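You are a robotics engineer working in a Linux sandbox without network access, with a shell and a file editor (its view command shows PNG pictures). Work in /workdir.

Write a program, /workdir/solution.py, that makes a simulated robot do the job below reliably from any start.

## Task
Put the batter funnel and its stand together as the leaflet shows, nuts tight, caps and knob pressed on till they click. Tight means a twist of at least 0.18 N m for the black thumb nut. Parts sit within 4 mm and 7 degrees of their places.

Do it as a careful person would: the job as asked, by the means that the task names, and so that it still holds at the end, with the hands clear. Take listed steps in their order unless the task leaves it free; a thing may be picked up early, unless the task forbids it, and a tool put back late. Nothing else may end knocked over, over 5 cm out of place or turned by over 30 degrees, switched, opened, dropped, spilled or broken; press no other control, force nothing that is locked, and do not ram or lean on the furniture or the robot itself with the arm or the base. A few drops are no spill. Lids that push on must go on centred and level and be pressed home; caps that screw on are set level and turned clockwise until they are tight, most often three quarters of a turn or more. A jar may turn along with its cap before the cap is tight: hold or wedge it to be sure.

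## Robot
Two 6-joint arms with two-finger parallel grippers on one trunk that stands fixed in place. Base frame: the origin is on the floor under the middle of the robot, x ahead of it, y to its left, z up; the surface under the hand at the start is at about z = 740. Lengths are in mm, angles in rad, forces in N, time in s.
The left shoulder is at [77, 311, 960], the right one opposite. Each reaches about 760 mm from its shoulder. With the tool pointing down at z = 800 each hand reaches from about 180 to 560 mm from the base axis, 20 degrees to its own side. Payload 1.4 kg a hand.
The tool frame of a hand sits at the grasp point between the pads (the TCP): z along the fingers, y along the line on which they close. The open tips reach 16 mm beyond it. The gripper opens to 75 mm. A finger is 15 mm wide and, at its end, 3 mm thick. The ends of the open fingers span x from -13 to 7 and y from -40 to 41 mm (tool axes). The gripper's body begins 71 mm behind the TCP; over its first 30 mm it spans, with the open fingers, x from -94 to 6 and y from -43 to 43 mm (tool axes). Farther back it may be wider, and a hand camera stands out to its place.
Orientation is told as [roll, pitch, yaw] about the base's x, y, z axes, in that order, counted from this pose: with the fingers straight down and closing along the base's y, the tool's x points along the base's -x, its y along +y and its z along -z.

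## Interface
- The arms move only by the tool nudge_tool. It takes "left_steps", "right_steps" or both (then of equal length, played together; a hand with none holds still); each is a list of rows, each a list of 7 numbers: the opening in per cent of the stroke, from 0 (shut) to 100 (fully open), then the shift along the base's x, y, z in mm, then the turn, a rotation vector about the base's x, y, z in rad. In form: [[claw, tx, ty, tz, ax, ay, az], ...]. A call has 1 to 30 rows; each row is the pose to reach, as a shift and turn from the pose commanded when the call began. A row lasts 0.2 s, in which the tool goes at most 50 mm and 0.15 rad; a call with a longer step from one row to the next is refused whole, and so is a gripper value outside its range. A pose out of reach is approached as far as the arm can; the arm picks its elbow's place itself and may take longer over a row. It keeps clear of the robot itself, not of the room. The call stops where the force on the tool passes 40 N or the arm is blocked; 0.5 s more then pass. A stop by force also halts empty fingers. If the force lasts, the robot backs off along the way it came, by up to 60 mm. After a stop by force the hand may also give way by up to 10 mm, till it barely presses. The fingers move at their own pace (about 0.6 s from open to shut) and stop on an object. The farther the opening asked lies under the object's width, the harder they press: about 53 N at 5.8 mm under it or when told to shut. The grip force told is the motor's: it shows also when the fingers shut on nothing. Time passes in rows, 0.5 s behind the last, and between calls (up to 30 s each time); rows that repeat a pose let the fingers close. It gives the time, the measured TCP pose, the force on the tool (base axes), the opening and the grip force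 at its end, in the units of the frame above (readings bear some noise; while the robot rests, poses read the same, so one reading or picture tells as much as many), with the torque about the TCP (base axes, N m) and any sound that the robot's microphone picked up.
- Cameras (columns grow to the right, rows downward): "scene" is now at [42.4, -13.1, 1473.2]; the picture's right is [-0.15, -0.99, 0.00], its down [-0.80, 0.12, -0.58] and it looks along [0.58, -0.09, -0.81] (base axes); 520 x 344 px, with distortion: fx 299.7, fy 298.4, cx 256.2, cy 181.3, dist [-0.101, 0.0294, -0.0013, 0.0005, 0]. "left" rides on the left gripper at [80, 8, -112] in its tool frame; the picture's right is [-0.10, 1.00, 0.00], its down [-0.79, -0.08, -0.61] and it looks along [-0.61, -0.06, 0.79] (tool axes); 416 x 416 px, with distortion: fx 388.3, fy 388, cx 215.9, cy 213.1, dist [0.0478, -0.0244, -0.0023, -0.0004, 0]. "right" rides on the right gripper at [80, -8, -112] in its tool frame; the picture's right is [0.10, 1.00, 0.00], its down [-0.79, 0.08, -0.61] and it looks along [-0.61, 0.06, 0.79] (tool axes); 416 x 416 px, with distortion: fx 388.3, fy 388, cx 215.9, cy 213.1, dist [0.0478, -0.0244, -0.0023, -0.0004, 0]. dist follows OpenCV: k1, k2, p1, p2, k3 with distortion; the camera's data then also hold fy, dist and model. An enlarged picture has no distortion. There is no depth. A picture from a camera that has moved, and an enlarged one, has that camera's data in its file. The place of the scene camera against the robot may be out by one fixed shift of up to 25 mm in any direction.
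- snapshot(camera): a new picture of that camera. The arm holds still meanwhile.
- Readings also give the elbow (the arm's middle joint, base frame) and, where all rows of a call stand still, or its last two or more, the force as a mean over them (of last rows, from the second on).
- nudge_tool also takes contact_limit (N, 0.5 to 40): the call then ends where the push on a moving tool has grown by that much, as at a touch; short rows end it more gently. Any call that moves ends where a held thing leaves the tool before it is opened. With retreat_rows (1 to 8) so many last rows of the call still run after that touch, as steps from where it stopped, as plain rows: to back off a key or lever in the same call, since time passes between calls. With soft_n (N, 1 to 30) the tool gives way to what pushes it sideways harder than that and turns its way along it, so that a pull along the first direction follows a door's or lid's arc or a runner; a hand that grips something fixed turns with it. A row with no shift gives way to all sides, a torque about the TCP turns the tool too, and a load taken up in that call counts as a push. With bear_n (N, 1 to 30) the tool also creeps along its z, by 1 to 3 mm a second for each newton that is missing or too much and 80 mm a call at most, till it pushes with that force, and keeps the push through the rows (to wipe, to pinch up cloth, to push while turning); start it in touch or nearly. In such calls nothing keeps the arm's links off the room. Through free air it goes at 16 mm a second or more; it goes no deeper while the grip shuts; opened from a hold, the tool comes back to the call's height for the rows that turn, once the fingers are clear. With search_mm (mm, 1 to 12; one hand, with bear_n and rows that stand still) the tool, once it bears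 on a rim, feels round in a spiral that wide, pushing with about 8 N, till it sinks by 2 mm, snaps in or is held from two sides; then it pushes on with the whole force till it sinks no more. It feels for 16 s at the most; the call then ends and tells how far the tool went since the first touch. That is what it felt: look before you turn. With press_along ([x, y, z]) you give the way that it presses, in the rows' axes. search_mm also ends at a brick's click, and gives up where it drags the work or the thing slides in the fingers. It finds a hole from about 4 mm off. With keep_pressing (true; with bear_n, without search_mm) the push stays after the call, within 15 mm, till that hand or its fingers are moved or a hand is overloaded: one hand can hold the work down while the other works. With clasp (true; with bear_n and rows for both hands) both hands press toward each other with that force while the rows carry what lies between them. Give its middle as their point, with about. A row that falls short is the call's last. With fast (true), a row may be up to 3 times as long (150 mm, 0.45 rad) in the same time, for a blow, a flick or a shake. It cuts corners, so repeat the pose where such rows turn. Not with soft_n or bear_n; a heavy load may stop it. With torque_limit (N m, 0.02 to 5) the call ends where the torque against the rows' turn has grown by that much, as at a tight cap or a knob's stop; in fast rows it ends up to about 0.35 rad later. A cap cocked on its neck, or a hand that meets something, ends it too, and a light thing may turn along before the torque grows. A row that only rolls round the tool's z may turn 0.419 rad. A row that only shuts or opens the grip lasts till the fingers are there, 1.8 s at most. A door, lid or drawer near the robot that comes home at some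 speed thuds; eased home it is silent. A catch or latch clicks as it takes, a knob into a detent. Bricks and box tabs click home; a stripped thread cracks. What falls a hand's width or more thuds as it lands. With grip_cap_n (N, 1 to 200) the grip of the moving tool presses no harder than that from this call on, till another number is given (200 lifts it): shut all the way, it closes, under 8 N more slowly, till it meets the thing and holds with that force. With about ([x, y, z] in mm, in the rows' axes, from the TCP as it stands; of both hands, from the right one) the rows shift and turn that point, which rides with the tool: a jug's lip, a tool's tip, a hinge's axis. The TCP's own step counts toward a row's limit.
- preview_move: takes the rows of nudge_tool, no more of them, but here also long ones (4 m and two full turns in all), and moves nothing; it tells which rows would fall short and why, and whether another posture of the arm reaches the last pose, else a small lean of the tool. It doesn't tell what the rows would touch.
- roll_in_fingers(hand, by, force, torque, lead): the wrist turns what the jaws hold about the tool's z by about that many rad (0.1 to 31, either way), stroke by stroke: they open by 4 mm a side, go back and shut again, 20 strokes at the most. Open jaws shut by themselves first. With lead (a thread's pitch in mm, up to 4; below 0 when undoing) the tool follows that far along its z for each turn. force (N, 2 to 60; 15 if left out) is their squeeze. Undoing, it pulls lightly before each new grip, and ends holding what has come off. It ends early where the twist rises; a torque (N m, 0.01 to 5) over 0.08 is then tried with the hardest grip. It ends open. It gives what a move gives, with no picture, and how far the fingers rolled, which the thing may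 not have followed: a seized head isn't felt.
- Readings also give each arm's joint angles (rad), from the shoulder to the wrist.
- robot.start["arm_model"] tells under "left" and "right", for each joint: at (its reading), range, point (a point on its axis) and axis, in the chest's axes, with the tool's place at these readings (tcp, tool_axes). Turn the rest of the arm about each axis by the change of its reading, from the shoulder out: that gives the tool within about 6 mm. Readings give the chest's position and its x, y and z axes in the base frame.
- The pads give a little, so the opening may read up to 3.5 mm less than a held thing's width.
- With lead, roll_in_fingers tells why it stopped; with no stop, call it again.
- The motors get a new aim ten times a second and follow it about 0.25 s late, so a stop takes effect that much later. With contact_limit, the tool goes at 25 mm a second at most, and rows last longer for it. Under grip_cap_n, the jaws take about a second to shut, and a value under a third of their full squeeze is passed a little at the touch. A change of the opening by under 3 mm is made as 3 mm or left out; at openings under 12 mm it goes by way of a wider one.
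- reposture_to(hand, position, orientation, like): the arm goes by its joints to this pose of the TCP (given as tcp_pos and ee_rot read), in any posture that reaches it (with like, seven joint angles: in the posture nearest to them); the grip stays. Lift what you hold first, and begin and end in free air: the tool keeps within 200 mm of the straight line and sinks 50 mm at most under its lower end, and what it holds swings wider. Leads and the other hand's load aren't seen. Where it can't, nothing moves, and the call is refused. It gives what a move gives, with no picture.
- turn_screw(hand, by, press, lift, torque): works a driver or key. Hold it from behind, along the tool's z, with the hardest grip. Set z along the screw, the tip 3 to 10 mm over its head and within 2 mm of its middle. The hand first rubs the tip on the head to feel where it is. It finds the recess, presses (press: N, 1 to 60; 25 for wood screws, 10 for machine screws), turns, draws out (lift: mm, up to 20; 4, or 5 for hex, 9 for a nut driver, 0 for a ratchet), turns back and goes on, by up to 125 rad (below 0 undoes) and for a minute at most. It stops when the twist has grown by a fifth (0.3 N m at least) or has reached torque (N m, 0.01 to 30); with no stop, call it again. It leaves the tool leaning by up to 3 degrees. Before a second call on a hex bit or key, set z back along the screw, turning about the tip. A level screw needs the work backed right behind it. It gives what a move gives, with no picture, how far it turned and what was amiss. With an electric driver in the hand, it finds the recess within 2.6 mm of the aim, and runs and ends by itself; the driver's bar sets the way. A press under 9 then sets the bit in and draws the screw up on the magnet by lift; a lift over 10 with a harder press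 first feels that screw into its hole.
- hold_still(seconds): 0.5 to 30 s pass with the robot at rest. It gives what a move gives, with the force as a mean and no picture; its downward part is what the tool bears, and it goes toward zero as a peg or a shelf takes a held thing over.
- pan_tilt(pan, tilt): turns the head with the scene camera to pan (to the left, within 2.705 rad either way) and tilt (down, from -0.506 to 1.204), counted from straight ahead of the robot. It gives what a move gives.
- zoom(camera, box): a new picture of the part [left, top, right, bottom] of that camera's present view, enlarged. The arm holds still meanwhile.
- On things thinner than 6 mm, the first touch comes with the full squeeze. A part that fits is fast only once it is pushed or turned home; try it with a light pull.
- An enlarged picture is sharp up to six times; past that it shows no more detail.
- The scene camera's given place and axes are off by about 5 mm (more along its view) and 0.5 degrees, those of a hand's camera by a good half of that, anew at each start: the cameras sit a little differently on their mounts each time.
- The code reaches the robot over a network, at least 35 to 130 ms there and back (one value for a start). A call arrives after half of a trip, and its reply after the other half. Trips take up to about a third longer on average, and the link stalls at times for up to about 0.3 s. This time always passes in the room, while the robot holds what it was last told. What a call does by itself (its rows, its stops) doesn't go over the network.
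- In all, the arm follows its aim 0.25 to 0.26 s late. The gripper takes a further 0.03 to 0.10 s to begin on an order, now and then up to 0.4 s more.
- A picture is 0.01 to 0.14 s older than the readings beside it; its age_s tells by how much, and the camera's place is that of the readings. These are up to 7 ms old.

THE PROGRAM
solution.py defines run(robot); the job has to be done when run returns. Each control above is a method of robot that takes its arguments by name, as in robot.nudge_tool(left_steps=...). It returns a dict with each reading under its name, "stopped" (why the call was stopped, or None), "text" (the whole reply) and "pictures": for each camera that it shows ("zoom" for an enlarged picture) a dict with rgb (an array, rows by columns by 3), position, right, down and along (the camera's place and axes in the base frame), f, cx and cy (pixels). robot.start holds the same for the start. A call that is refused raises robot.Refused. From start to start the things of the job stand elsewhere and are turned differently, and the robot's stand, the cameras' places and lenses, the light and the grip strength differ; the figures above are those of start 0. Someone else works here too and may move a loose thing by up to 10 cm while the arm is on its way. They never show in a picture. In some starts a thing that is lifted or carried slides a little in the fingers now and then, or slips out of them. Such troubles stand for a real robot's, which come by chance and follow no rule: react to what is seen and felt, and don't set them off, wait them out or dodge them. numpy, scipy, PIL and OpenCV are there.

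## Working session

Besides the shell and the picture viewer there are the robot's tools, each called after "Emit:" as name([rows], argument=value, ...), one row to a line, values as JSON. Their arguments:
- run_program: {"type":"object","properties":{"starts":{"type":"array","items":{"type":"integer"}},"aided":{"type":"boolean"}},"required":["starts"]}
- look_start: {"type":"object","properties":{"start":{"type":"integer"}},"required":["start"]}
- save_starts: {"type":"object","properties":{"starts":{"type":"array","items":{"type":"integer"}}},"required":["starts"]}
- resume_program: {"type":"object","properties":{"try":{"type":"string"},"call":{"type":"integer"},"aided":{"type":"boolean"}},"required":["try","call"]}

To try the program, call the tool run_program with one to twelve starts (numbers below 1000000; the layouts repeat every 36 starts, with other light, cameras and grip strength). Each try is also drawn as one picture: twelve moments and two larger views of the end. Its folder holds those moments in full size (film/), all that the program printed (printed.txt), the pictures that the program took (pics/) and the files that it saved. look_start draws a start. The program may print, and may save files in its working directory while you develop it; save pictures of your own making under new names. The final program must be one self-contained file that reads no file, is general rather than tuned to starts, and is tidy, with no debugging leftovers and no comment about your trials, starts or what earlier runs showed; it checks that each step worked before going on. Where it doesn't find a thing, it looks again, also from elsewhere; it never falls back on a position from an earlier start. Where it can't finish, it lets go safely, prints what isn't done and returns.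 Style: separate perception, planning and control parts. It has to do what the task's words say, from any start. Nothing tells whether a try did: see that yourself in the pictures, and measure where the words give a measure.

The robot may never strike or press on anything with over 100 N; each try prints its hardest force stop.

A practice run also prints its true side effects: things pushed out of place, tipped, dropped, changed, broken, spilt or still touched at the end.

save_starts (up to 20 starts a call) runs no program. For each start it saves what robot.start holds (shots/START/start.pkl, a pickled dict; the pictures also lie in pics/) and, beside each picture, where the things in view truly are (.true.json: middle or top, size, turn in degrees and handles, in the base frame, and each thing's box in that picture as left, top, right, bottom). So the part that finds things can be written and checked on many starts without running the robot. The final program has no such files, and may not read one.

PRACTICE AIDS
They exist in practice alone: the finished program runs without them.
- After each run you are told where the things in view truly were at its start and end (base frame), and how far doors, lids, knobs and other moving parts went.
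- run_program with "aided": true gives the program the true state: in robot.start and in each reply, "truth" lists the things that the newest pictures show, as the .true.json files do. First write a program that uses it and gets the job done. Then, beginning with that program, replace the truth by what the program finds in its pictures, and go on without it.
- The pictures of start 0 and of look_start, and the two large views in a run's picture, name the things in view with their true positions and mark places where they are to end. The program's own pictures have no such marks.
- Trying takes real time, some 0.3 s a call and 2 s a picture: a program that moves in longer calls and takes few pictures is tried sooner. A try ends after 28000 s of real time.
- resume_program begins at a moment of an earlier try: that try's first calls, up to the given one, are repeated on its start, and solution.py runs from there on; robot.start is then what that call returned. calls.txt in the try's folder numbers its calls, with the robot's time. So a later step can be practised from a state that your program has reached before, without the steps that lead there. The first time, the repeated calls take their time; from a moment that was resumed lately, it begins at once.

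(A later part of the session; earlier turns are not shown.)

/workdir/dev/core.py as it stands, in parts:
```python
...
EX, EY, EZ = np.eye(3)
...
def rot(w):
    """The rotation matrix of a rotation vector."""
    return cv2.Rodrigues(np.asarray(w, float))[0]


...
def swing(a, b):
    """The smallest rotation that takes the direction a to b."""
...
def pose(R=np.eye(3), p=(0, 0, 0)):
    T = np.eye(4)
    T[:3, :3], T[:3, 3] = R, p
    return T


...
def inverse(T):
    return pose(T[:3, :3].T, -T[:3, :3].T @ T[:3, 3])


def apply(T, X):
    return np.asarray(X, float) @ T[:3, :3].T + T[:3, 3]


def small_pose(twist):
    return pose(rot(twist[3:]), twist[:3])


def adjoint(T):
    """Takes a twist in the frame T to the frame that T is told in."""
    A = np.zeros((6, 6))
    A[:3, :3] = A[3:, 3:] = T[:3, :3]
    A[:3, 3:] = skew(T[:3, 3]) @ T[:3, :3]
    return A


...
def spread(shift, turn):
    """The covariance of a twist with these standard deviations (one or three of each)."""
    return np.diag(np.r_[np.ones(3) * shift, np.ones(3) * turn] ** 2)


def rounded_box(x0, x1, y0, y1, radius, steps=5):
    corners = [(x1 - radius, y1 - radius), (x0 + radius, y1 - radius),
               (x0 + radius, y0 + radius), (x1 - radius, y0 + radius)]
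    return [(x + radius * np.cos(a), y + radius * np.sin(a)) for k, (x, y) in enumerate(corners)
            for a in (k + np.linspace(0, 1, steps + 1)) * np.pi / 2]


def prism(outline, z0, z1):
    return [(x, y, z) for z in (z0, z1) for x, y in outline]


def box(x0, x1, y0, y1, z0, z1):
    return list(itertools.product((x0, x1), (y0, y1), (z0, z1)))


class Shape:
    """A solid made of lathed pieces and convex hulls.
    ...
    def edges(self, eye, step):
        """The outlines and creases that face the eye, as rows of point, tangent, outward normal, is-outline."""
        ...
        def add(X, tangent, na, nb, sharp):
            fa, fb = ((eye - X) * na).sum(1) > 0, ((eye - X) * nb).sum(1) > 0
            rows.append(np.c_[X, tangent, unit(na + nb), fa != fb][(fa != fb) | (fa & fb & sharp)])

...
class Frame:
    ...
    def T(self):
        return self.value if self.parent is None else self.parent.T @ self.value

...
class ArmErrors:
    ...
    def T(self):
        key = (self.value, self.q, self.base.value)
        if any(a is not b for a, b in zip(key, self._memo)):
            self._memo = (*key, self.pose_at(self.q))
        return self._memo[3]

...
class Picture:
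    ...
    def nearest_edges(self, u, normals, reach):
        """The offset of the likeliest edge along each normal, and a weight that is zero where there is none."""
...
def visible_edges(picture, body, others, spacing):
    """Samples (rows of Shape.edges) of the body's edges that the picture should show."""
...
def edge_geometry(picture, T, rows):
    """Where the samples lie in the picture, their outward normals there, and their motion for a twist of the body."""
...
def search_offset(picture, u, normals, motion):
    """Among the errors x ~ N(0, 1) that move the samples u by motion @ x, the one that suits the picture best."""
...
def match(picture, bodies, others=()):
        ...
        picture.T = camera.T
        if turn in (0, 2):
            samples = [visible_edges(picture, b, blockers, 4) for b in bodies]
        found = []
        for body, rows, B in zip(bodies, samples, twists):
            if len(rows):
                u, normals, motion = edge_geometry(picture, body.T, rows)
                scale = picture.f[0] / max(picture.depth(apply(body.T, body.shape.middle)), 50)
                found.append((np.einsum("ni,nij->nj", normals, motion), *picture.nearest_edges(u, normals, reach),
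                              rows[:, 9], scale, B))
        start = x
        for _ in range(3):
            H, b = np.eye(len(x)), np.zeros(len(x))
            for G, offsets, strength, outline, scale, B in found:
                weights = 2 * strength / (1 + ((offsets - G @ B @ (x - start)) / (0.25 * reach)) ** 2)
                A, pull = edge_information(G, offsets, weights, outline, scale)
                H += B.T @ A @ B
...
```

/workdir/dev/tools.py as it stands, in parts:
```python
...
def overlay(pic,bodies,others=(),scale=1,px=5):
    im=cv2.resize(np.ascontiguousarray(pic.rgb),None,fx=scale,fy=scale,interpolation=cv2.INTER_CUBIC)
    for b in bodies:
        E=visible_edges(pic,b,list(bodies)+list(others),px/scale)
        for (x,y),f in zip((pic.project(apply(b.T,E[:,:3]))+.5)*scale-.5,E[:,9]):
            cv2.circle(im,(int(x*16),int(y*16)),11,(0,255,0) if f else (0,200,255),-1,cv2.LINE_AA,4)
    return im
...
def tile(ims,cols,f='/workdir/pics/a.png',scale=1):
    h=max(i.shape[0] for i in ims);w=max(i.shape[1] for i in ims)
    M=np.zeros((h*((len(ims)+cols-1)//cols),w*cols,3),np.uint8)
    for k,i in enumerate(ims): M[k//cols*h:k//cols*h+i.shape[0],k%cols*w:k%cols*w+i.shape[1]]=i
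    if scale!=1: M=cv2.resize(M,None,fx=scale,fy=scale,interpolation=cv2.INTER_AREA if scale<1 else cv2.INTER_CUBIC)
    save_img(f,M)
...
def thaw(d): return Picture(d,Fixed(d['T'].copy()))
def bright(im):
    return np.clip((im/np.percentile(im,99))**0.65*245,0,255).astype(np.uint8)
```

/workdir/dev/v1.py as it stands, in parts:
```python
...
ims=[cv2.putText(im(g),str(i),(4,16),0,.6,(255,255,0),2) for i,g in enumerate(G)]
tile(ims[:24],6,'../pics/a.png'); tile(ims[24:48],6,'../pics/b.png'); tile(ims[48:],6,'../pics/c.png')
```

View /workdir/pics/a.png

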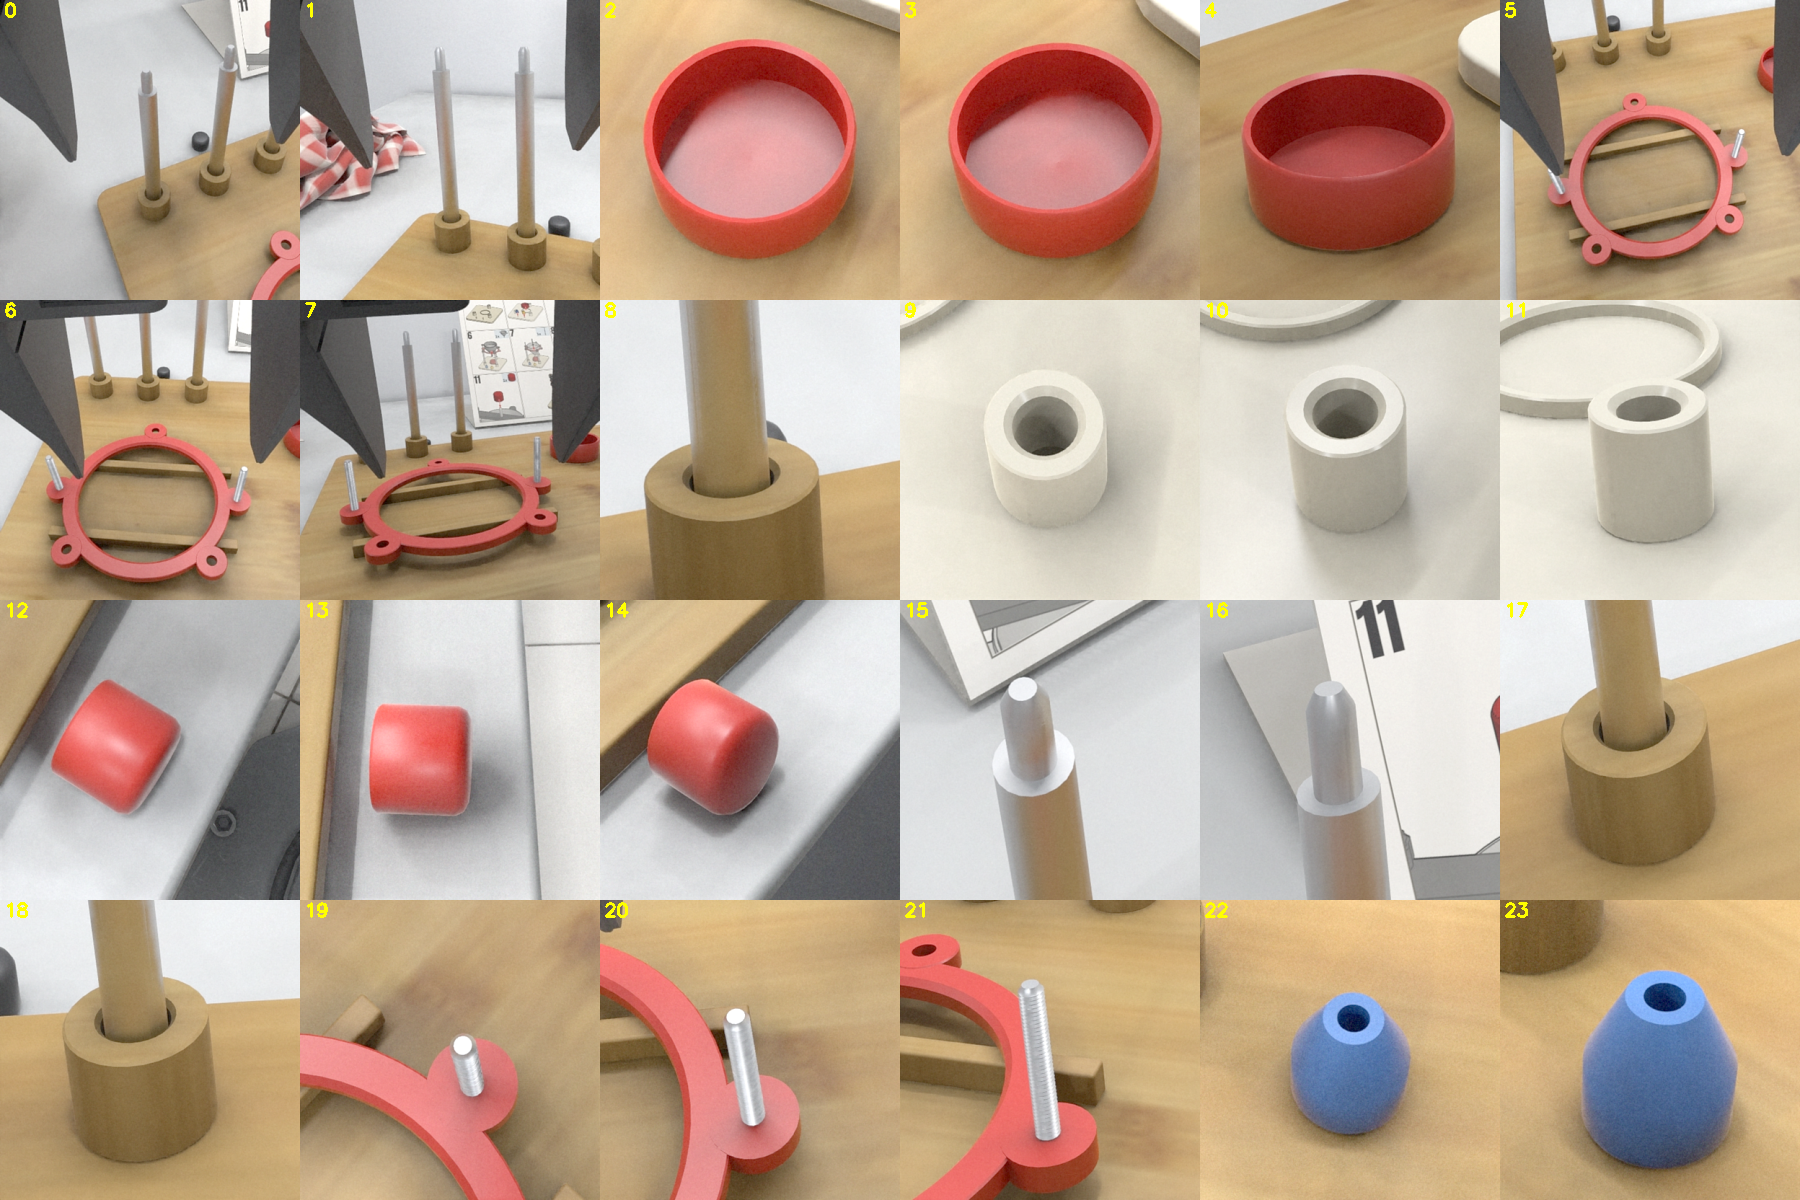

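View /workdir/pics/b.png

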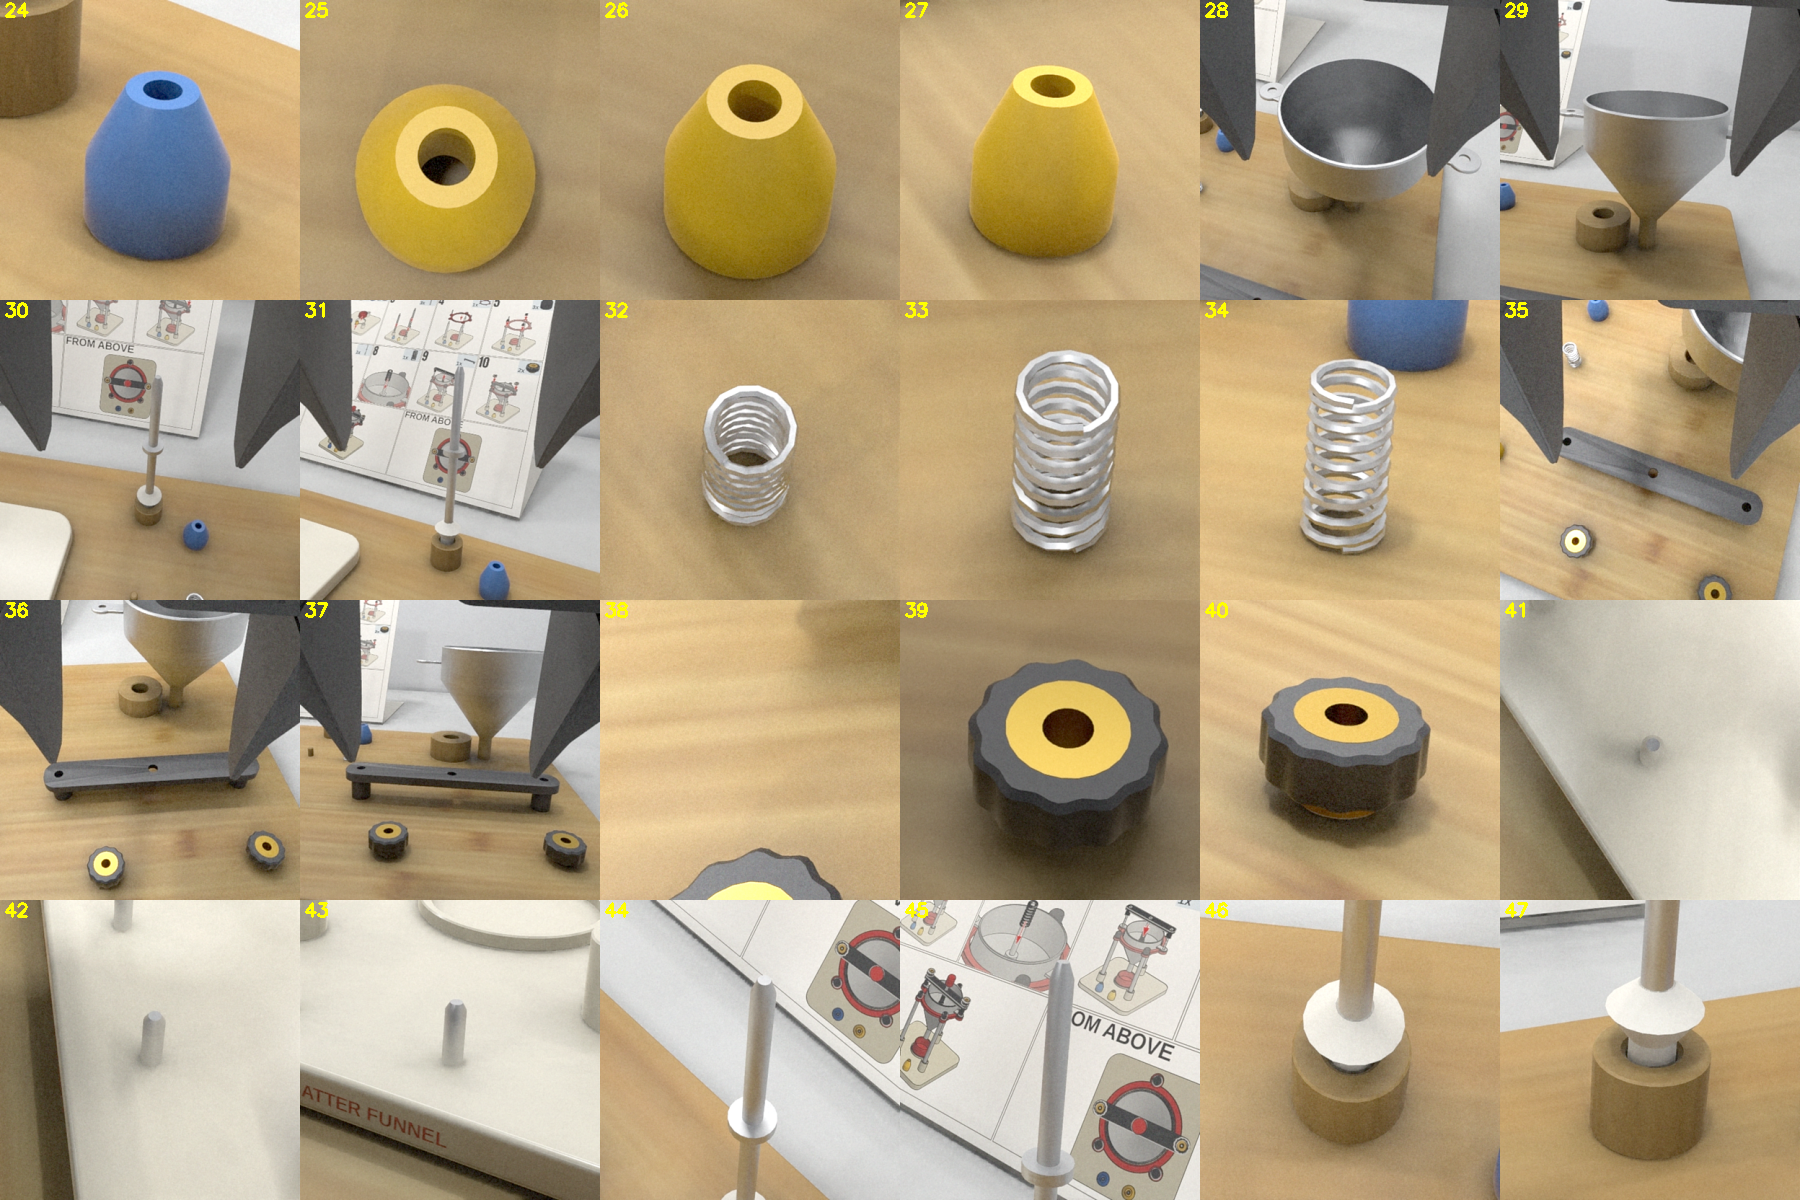

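View /workdir/pics/c.png

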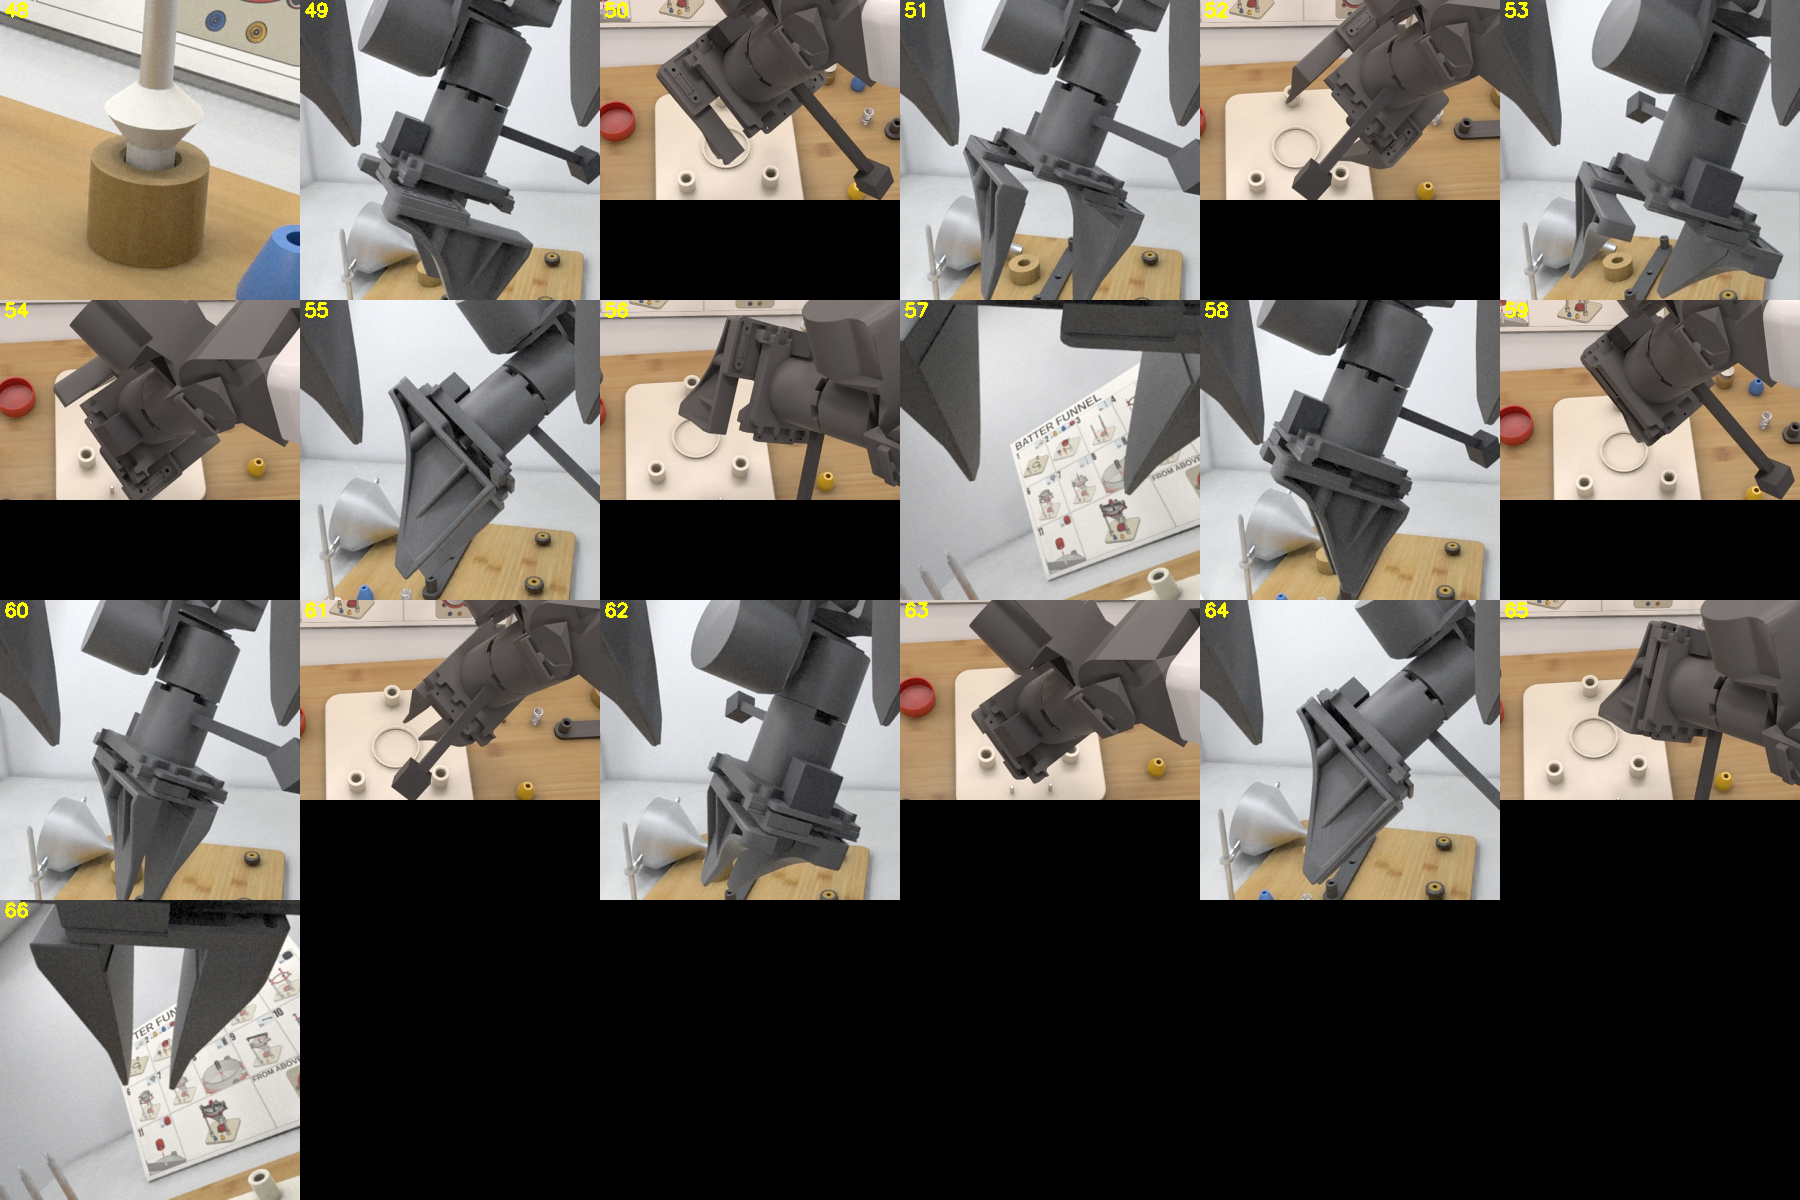

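```bash
cd /workdir
cd dev; cat > ba2.py <<'E'
from tools import *
class PB:
    def __init__(s,fn,par,T,sig=(2,0.0),free=None):
        s.fn=fn; s.par=par; s.T=T; s.sig=np.sqrt(np.diag(spread(*sig))); s.free=list(par) if free is None else free; s.shape=fn(par)
def ba(views,reaches=(10,8,6,4,3,3,2,2),par_sig=1.0,px=3,cam_sig=(0.7,.002),coarse=True,extra=()):
    """views: (pic, bodies)"""
    bodies=[]
    for v in views:
        for b in v[1]:
            if b not in bodies: bodies.append(b)
    N=6*len(views); idx={}
    for b in bodies:
        idx[id(b)]=N;N+=6
        for k in b.free:
            if (id(b.par),k) not in idx: idx[id(b.par),k]=N;N+=1
    cs=np.sqrt(np.diag(spread(*cam_sig))); total=np.zeros(N)
    piv=[p.T@pose(p=[0,0,140]) for p,_ in views]
    if coarse:
        for i,(pic,bs) in enumerate(views):
            parts=[]
            for b in bs:
                E=visible_edges(pic,b,bs,5)
                if len(E)<3: continue
                u,n,m=edge_geometry(pic,b.T,E); parts.append((u,n,-m@adjoint(inverse(b.T)@piv[i])*cs*1.6))
            x=search_offset(pic,*[np.vstack([p[k] for p in parts]) for k in range(3)])*1.6
            pic.T=piv[i]@small_pose(x*cs)@inverse(piv[i])@pic.T; total[6*i:6*i+6]+=x
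    for reach in reaches:
        rows=[]; alt={id(b):[b.fn({**b.par,k:b.par[k]+1e-3}) for k in b.free] for b in bodies}
        for i,(pic,bs) in enumerate(views):
            for b in bs:
                E=visible_edges(pic,b,list(bs)+list(extra),px)
                if len(E)<3: continue
                u,n,m=edge_geometry(pic,b.T,E); G=np.einsum('ni,nij->nj',n,m)
                r=reach*(1 if pic.f[0]>1000 else .6); r=max(1.5,round(r*2)/2)
                off,w=pic.nearest_edges(u,n,r)
                cols=[*range(6*i,6*i+6),*range(idx[id(b)],idx[id(b)]+6)]; J=[-G@adjoint(inverse(b.T)@piv[i])*cs,G*b.sig]
                e=apply(inverse(b.T),pic.T[:3,3]); step=px*np.linalg.norm(e-b.shape.middle)/pic.f[0]
                from scipy.spatial import cKDTree
                for k,sh in zip(b.free,alt[id(b)]):
                    E2=sh.edges(e,step); dd,j=cKDTree(np.c_[E2[:,:3],E2[:,6:9]]).query(np.c_[E[:,:3],E[:,6:9]])
                    d=(E2[j,:3]-E[:,:3])/1e-3; d[np.abs(d).max(1)>60]=0
                    cols.append(idx[id(b.par),k]); J.append((d*G[:,:3]).sum(1)[:,None]*par_sig)
                rows.append((np.array(cols),np.hstack(J),off,w*.3,r/4))
        x=np.zeros(N)
        for _ in range(5):
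            H=np.eye(N);r=-total.copy()
            for c,J,off,w,s in rows:
                ww=w/(1+((off-J@x[c])/s)**2); H[np.ix_(c,c)]+=J.T@(J*ww[:,None]); r[c]+=J.T@(ww*off)
            x=np.linalg.solve(H,r)
        total+=x
        for i,(pic,bs) in enumerate(views): pic.T=piv[i]@small_pose(x[6*i:6*i+6]*cs)@inverse(piv[i])@pic.T
        done=set()
        for b in bodies:
            b.T=b.T@small_pose(b.sig*x[idx[id(b)]:idx[id(b)]+6])
            for k in b.free:
                if (id(b.par),k) not in done: b.par[k]+=par_sig*x[idx[id(b.par),k]]; done.add((id(b.par),k))
        for b in bodies: b.shape=b.fn(b.par)
    seen=set()
    for b in bodies:
        if id(b.par) not in seen: print('  ',{k:round(float(v),2) for k,v in b.par.items()},b.T[:3,3])
        seen.add(id(b.par))
def lathe(text):
    def fn(p): return Shape([(0,0,eval(text,dict(p,fillet=fillet)))])
    return fn
def fillet(r,z,rad,top=True):
    a=np.linspace(0,np.pi/2,5)
    return [(r-rad+rad*np.cos(t),z-rad+rad*np.sin(t)) for t in a] if top else [(r-rad+rad*np.sin(t),z+rad-rad*np.cos(t)) for t in a]
def show(views,f='../pics/a.png',cols=5,size=360):
    ims=[]
    for p,bs in views:
        rgb=p.rgb; p.rgb=bright(rgb); a=overlay(p,bs,px=7); p.rgb=rgb
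        a=a[::-1,::-1] if a.shape[0]==a.shape[1] else a
        ims.append(cv2.resize(np.ascontiguousarray(a),(size,size*a.shape[0]//a.shape[1]),interpolation=cv2.INTER_AREA))
    tile(ims,cols,f)
E
cat > g1.py <<'E'
from ba2 import *
G=pickle.load(open('../runs/007_start0/geo.pkl','rb'))
V=[]
def at(x,y,z,R=np.eye(3)): return pose(R,[x-435,y+30,z])
def job(name,ids,bodies,**k):
    print(name); v=[(thaw(G[i][3]),bodies) for i in ids]; ba(v,**k); V.append(v[-1]); return v
xy=([1,1,0],[0,0,0])
leg=dict(r=6,sh=134,rp=3.6,tp=148,rt=2); hold=dict(ro=13.5,h=20,ri=7.3)
fl=lathe('[(0,0),(r,0),(r,sh),(rp,sh),(rp,tp),(rt,152),(0,152)]'); fh=lathe('[(ri,0),(ro,0),(ro,h),(ri,h),(ri,0)]')
job('leg',[0,1,8,17,18,15,16],[PB(fl,leg,at(560,y,752),xy) for y in(355,297,239)]+[PB(fh,hold,at(560,y,752),xy) for y in(355,297,239)])
job('cup',[2,3,4],[PB(lathe('[(0,0),(r,0),(r,h),(ri,h),(ri,f),(0,f)]'),dict(r=27.5,h=22,ri=25.3,f=2),at(490,120,752),xy)])
job('socket',[9,10,11],[PB(lathe('[(r,0),(r,h-c),(r-c,h),(rm,h),(ri,h-d),(ri,0)]'),dict(r=11,h=24,c=.8,rm=7.8,ri=6.2,d=1.6),at(435-53.74,-30+53.74,766),xy)])
job('peg',[41,42,43],[PB(lathe('[(r,0),(r,t),(rt,h),(0,h)]'),dict(r=2.5,h=14,t=12,rt=1.5),at(435-98,-54,766),xy)])
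fn=lathe('[(0,0),(r,0),(r,c),(rt,h),(ri,h),(ri,5)]')
job('narrow',[22,23,24],[PB(fn,dict(r=11,c=10,rt=5,h=23,ri=2.5),at(533,-229,752),xy)])
job('wide',[25,26,27],[PB(fn,dict(r=11,c=10,rt=5.5,h=23,ri=3),at(362,-195,752),xy)])
job('knob',[12,13,14],[PB(lathe('[(0,0)]+fillet(r,0,b,False)+fillet(r,h,t)+[(0,h)]'),dict(r=13,h=22,b=1,t=4),pose(swing(EZ,[-1,0.07,0]),[252+11-435,49+30,753]),([1,1,1],[.1,.1,.1]))])
job('nut',[39,40],[PB(lathe('[(0,0),(rb,0),(rb,hb),(r,hb),(r,h-.6),(r-.6,h),(ri,h),(ri,5)]'),dict(rb=8,hb=4,r=12.7,h=14,ri=3.2),at(320,-300,752),xy),PB(lathe('[(r,0),(r,.05),(0,.05)]'),dict(r=8),at(320,-300,766),xy)])
job('spring',[32,33,34],[PB(lathe('[(ri,0),(r,0),(r,h),(ri,h),(ri,0)]'),dict(r=7,h=26,ri=5.6),at(472,-229,752),xy)])
rod=dict(rs=5,a=22,b=28,rp=10.5,c=35,r=3.5,c0=96,c1=99,rc=8,t=156,rt=2)
v=job('rod',[30,31,44,45,46,47,48],[PB(lathe('[(0,0),(rs,0),(rs,a),(rs+1.5,a),(rp,b),(r,c),(r,c0),(rc,c0),(rc,c1),(r,c1),(r,t),(rt,161),(0,161)]'),rod,at(550,-185,752),xy),PB(fh,dict(ro=12,h=18,ri=6),at(550,-185,752),xy)],par_sig=2,reaches=(16,16,12,10,8,6,4,3,3,2)); V+= [v[1],v[3]]
def fring(p):
    lug=[(p['rh'],0),(p['rl'],0),(p['rl'],p['t']),(p['rh'],p['t']),(p['rh'],0)]
    stud=[(0,0),(p['rl'],0),(p['rl'],p['t']),(p['rs'],p['t']),(p['rs'],p['h']-1),(p['rs']-1,p['h']),(0,p['h'])]
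    return Shape([(0,0,[(p['ri'],0),(p['ro'],0),(p['ro'],p['t']),(p['ri'],p['t']),(p['ri'],0)])]+[(p['R']*np.cos(a),p['R']*np.sin(a),lug) for a in np.radians([0,135,-135])]+[(0,s*p['S'],stud) for s in(1,-1)])
frail=lambda p:Shape(hulls=[box(x-p['w'],x+p['w'],-p['l'],p['l'],0,10) for x in(p['a'],p['b'])])
v=job('ring',[5,6,7,19,20,21],[PB(fring,dict(ri=57.5,ro=70,t=9,R=76,S=76,rl=11.5,rh=4.5,rs=3,h=47),at(405,280,762),([1,1,0],[0,0,.01])),PB(frail,dict(a=-38,b=38,w=4,l=78),at(405,280,752),(0,0))],par_sig=2,reaches=(16,16,12,10,8,6,4,3,3,2)); V+=[v[1],v[2]]
def ffun(p):
    ear=[(p['rh'],p['e']),(p['re'],p['e']),(p['re'],p['e']+2),(p['rh'],p['e']+2),(p['rh'],p['e'])]
    return Shape([(0,0,[(p['rs']-1.2,0),(p['rs'],0),(p['rs'],p['a']),(p['r'],p['b']),(p['r'],p['h']),(p['r']-p['w'],p['h']),(p['r']-p['w'],p['b']),(p['rs']-1.2,p['a']+1),(p['rs']-1.2,0)])]+[(0,s*76,ear) for s in(1,-1)])
v=job('funnel',[28,29,36,37],[PB(ffun,dict(rs=7.5,a=25,r=55,b=94,h=126,w=1.5,e=112,re=10.5,rh=4),at(503,-379,752,rot(np.radians(171)*EZ)),([1,1,0],[0,0,.03])),PB(fh,dict(ro=21,h=24,ri=8),at(505,-340,752),([2,2,0],0))],par_sig=2,reaches=(16,16,12,10,8,6,4,3,3,2));V+=v[:2]
def fbr(p):
    ft=[(p['rh'],0),(p['rf'],0),(p['rf'],p['z']),(p['rf'],25.9),(p['rh'],26.02),(p['rh'],0)]
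    return Shape([(0,s*76,ft) for s in(1,-1)]+[(0,0,[(p['rm'],25),(p['rm'],26.05),(0,26.05)])],[prism(rounded_box(-p['w'],p['w'],-p['l'],p['l'],p['c']),p['z'],26)])
job('bridge',[35,36,37],[PB(fbr,dict(rh=3.6,rf=7.5,z=18,rm=4.5,w=13,l=88.5,c=11),at(390,-340,752),([1,1,0],[0,0,.01]))])
show(V,cols=6,size=310)
E
time python3 g1.py
```

```text
leg
   {'r': 5.98, 'sh': 135.9, 'rp': 3.5, 'tp': 148.86, 'rt': 2.02} [124.34 384.94 752.  ]
   {'ro': 13.75, 'h': 21.49, 'ri': 7.09} [124.24 385.68 752.  ]
cup
   {'r': 27.42, 'h': 20.67, 'ri': 25.13, 'f': 2.38} [ 54.74 148.59 752.  ]
socket
   {'r': 11.56, 'h': 23.99, 'c': 0.52, 'rm': 7.77, 'ri': 6.23, 'd': 1.53} [-53.47  53.09 766.  ]
peg
   {'r': 2.61, 'h': 15.24, 't': 13.03, 'rt': 1.52} [-97.05 -24.14 766.  ]
narrow
   {'r': 10.94, 'c': 10.53, 'rt': 5.52, 'h': 22.4, 'ri': 2.9} [  97.67 -200.78  752.  ]
wide
   {'r': 11.03, 'c': 10.41, 'rt': 5.94, 'h': 22.46, 'ri': 3.33} [ -74.09 -165.55  752.  ]
knob
   {'r': 12.94, 'h': 22.42, 'b': 1.24, 't': 4.0} [-172.26   77.66  753.56]
nut
   {'rb': 7.55, 'hb': 3.81, 'r': 12.49, 'h': 13.72, 'ri': 3.2} [-115.87 -270.92  752.  ]
   {'r': 8.05} [-116.02 -270.98  766.  ]
spring
   {'r': 6.92, 'h': 25.92, 'ri': 5.5} [  36.22 -200.45  752.  ]
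rod
   {'rs': 5.21, 'a': 25.4, 'b': 30.81, 'rp': 10.65, 'c': 36.78, 'r': 3.48, 'c0': 94.03, 'c1': 98.02, 'rc': 7.98, 't': 155.79, 'rt': 1.8} [ 115.53 -156.31  752.  ]
   {'ro': 12.89, 'h': 19.27, 'ri': 5.35} [ 115.5  -156.42  752.  ]
ring
   {'ri': 58.14, 'ro': 70.18, 't': 6.03, 'R': 75.61, 'S': 75.85, 'rl': 11.5, 'rh': 3.71, 'rs': 2.99, 'h': 46.88} [-31.99 310.14 762.  ]
   {'a': -38.27, 'b': 33.4, 'w': 3.83, 'l': 74.16} [-30. 310. 752.]
funnel
   {'rs': 6.91, 'a': 24.55, 'r': 54.25, 'b': 87.9, 'h': 126.22, 'w': 0.08, 'e': 106.71, 're': 10.73, 'rh': 3.91} [  67.23 -351.2   752.  ]
   {'ro': 23.84, 'h': 22.67, 'ri': 8.86} [  68.97 -312.07  752.  ]
bridge
   {'rh': 3.28, 'rf': 7.58, 'z': 19.21, 'rm': 3.98, 'w': 12.98, 'l': 88.28, 'c': 11.14} [ -46.77 -312.08  752.  ]
real	0m13.603s
user	0m16.122s
sys	0m0.242s
```

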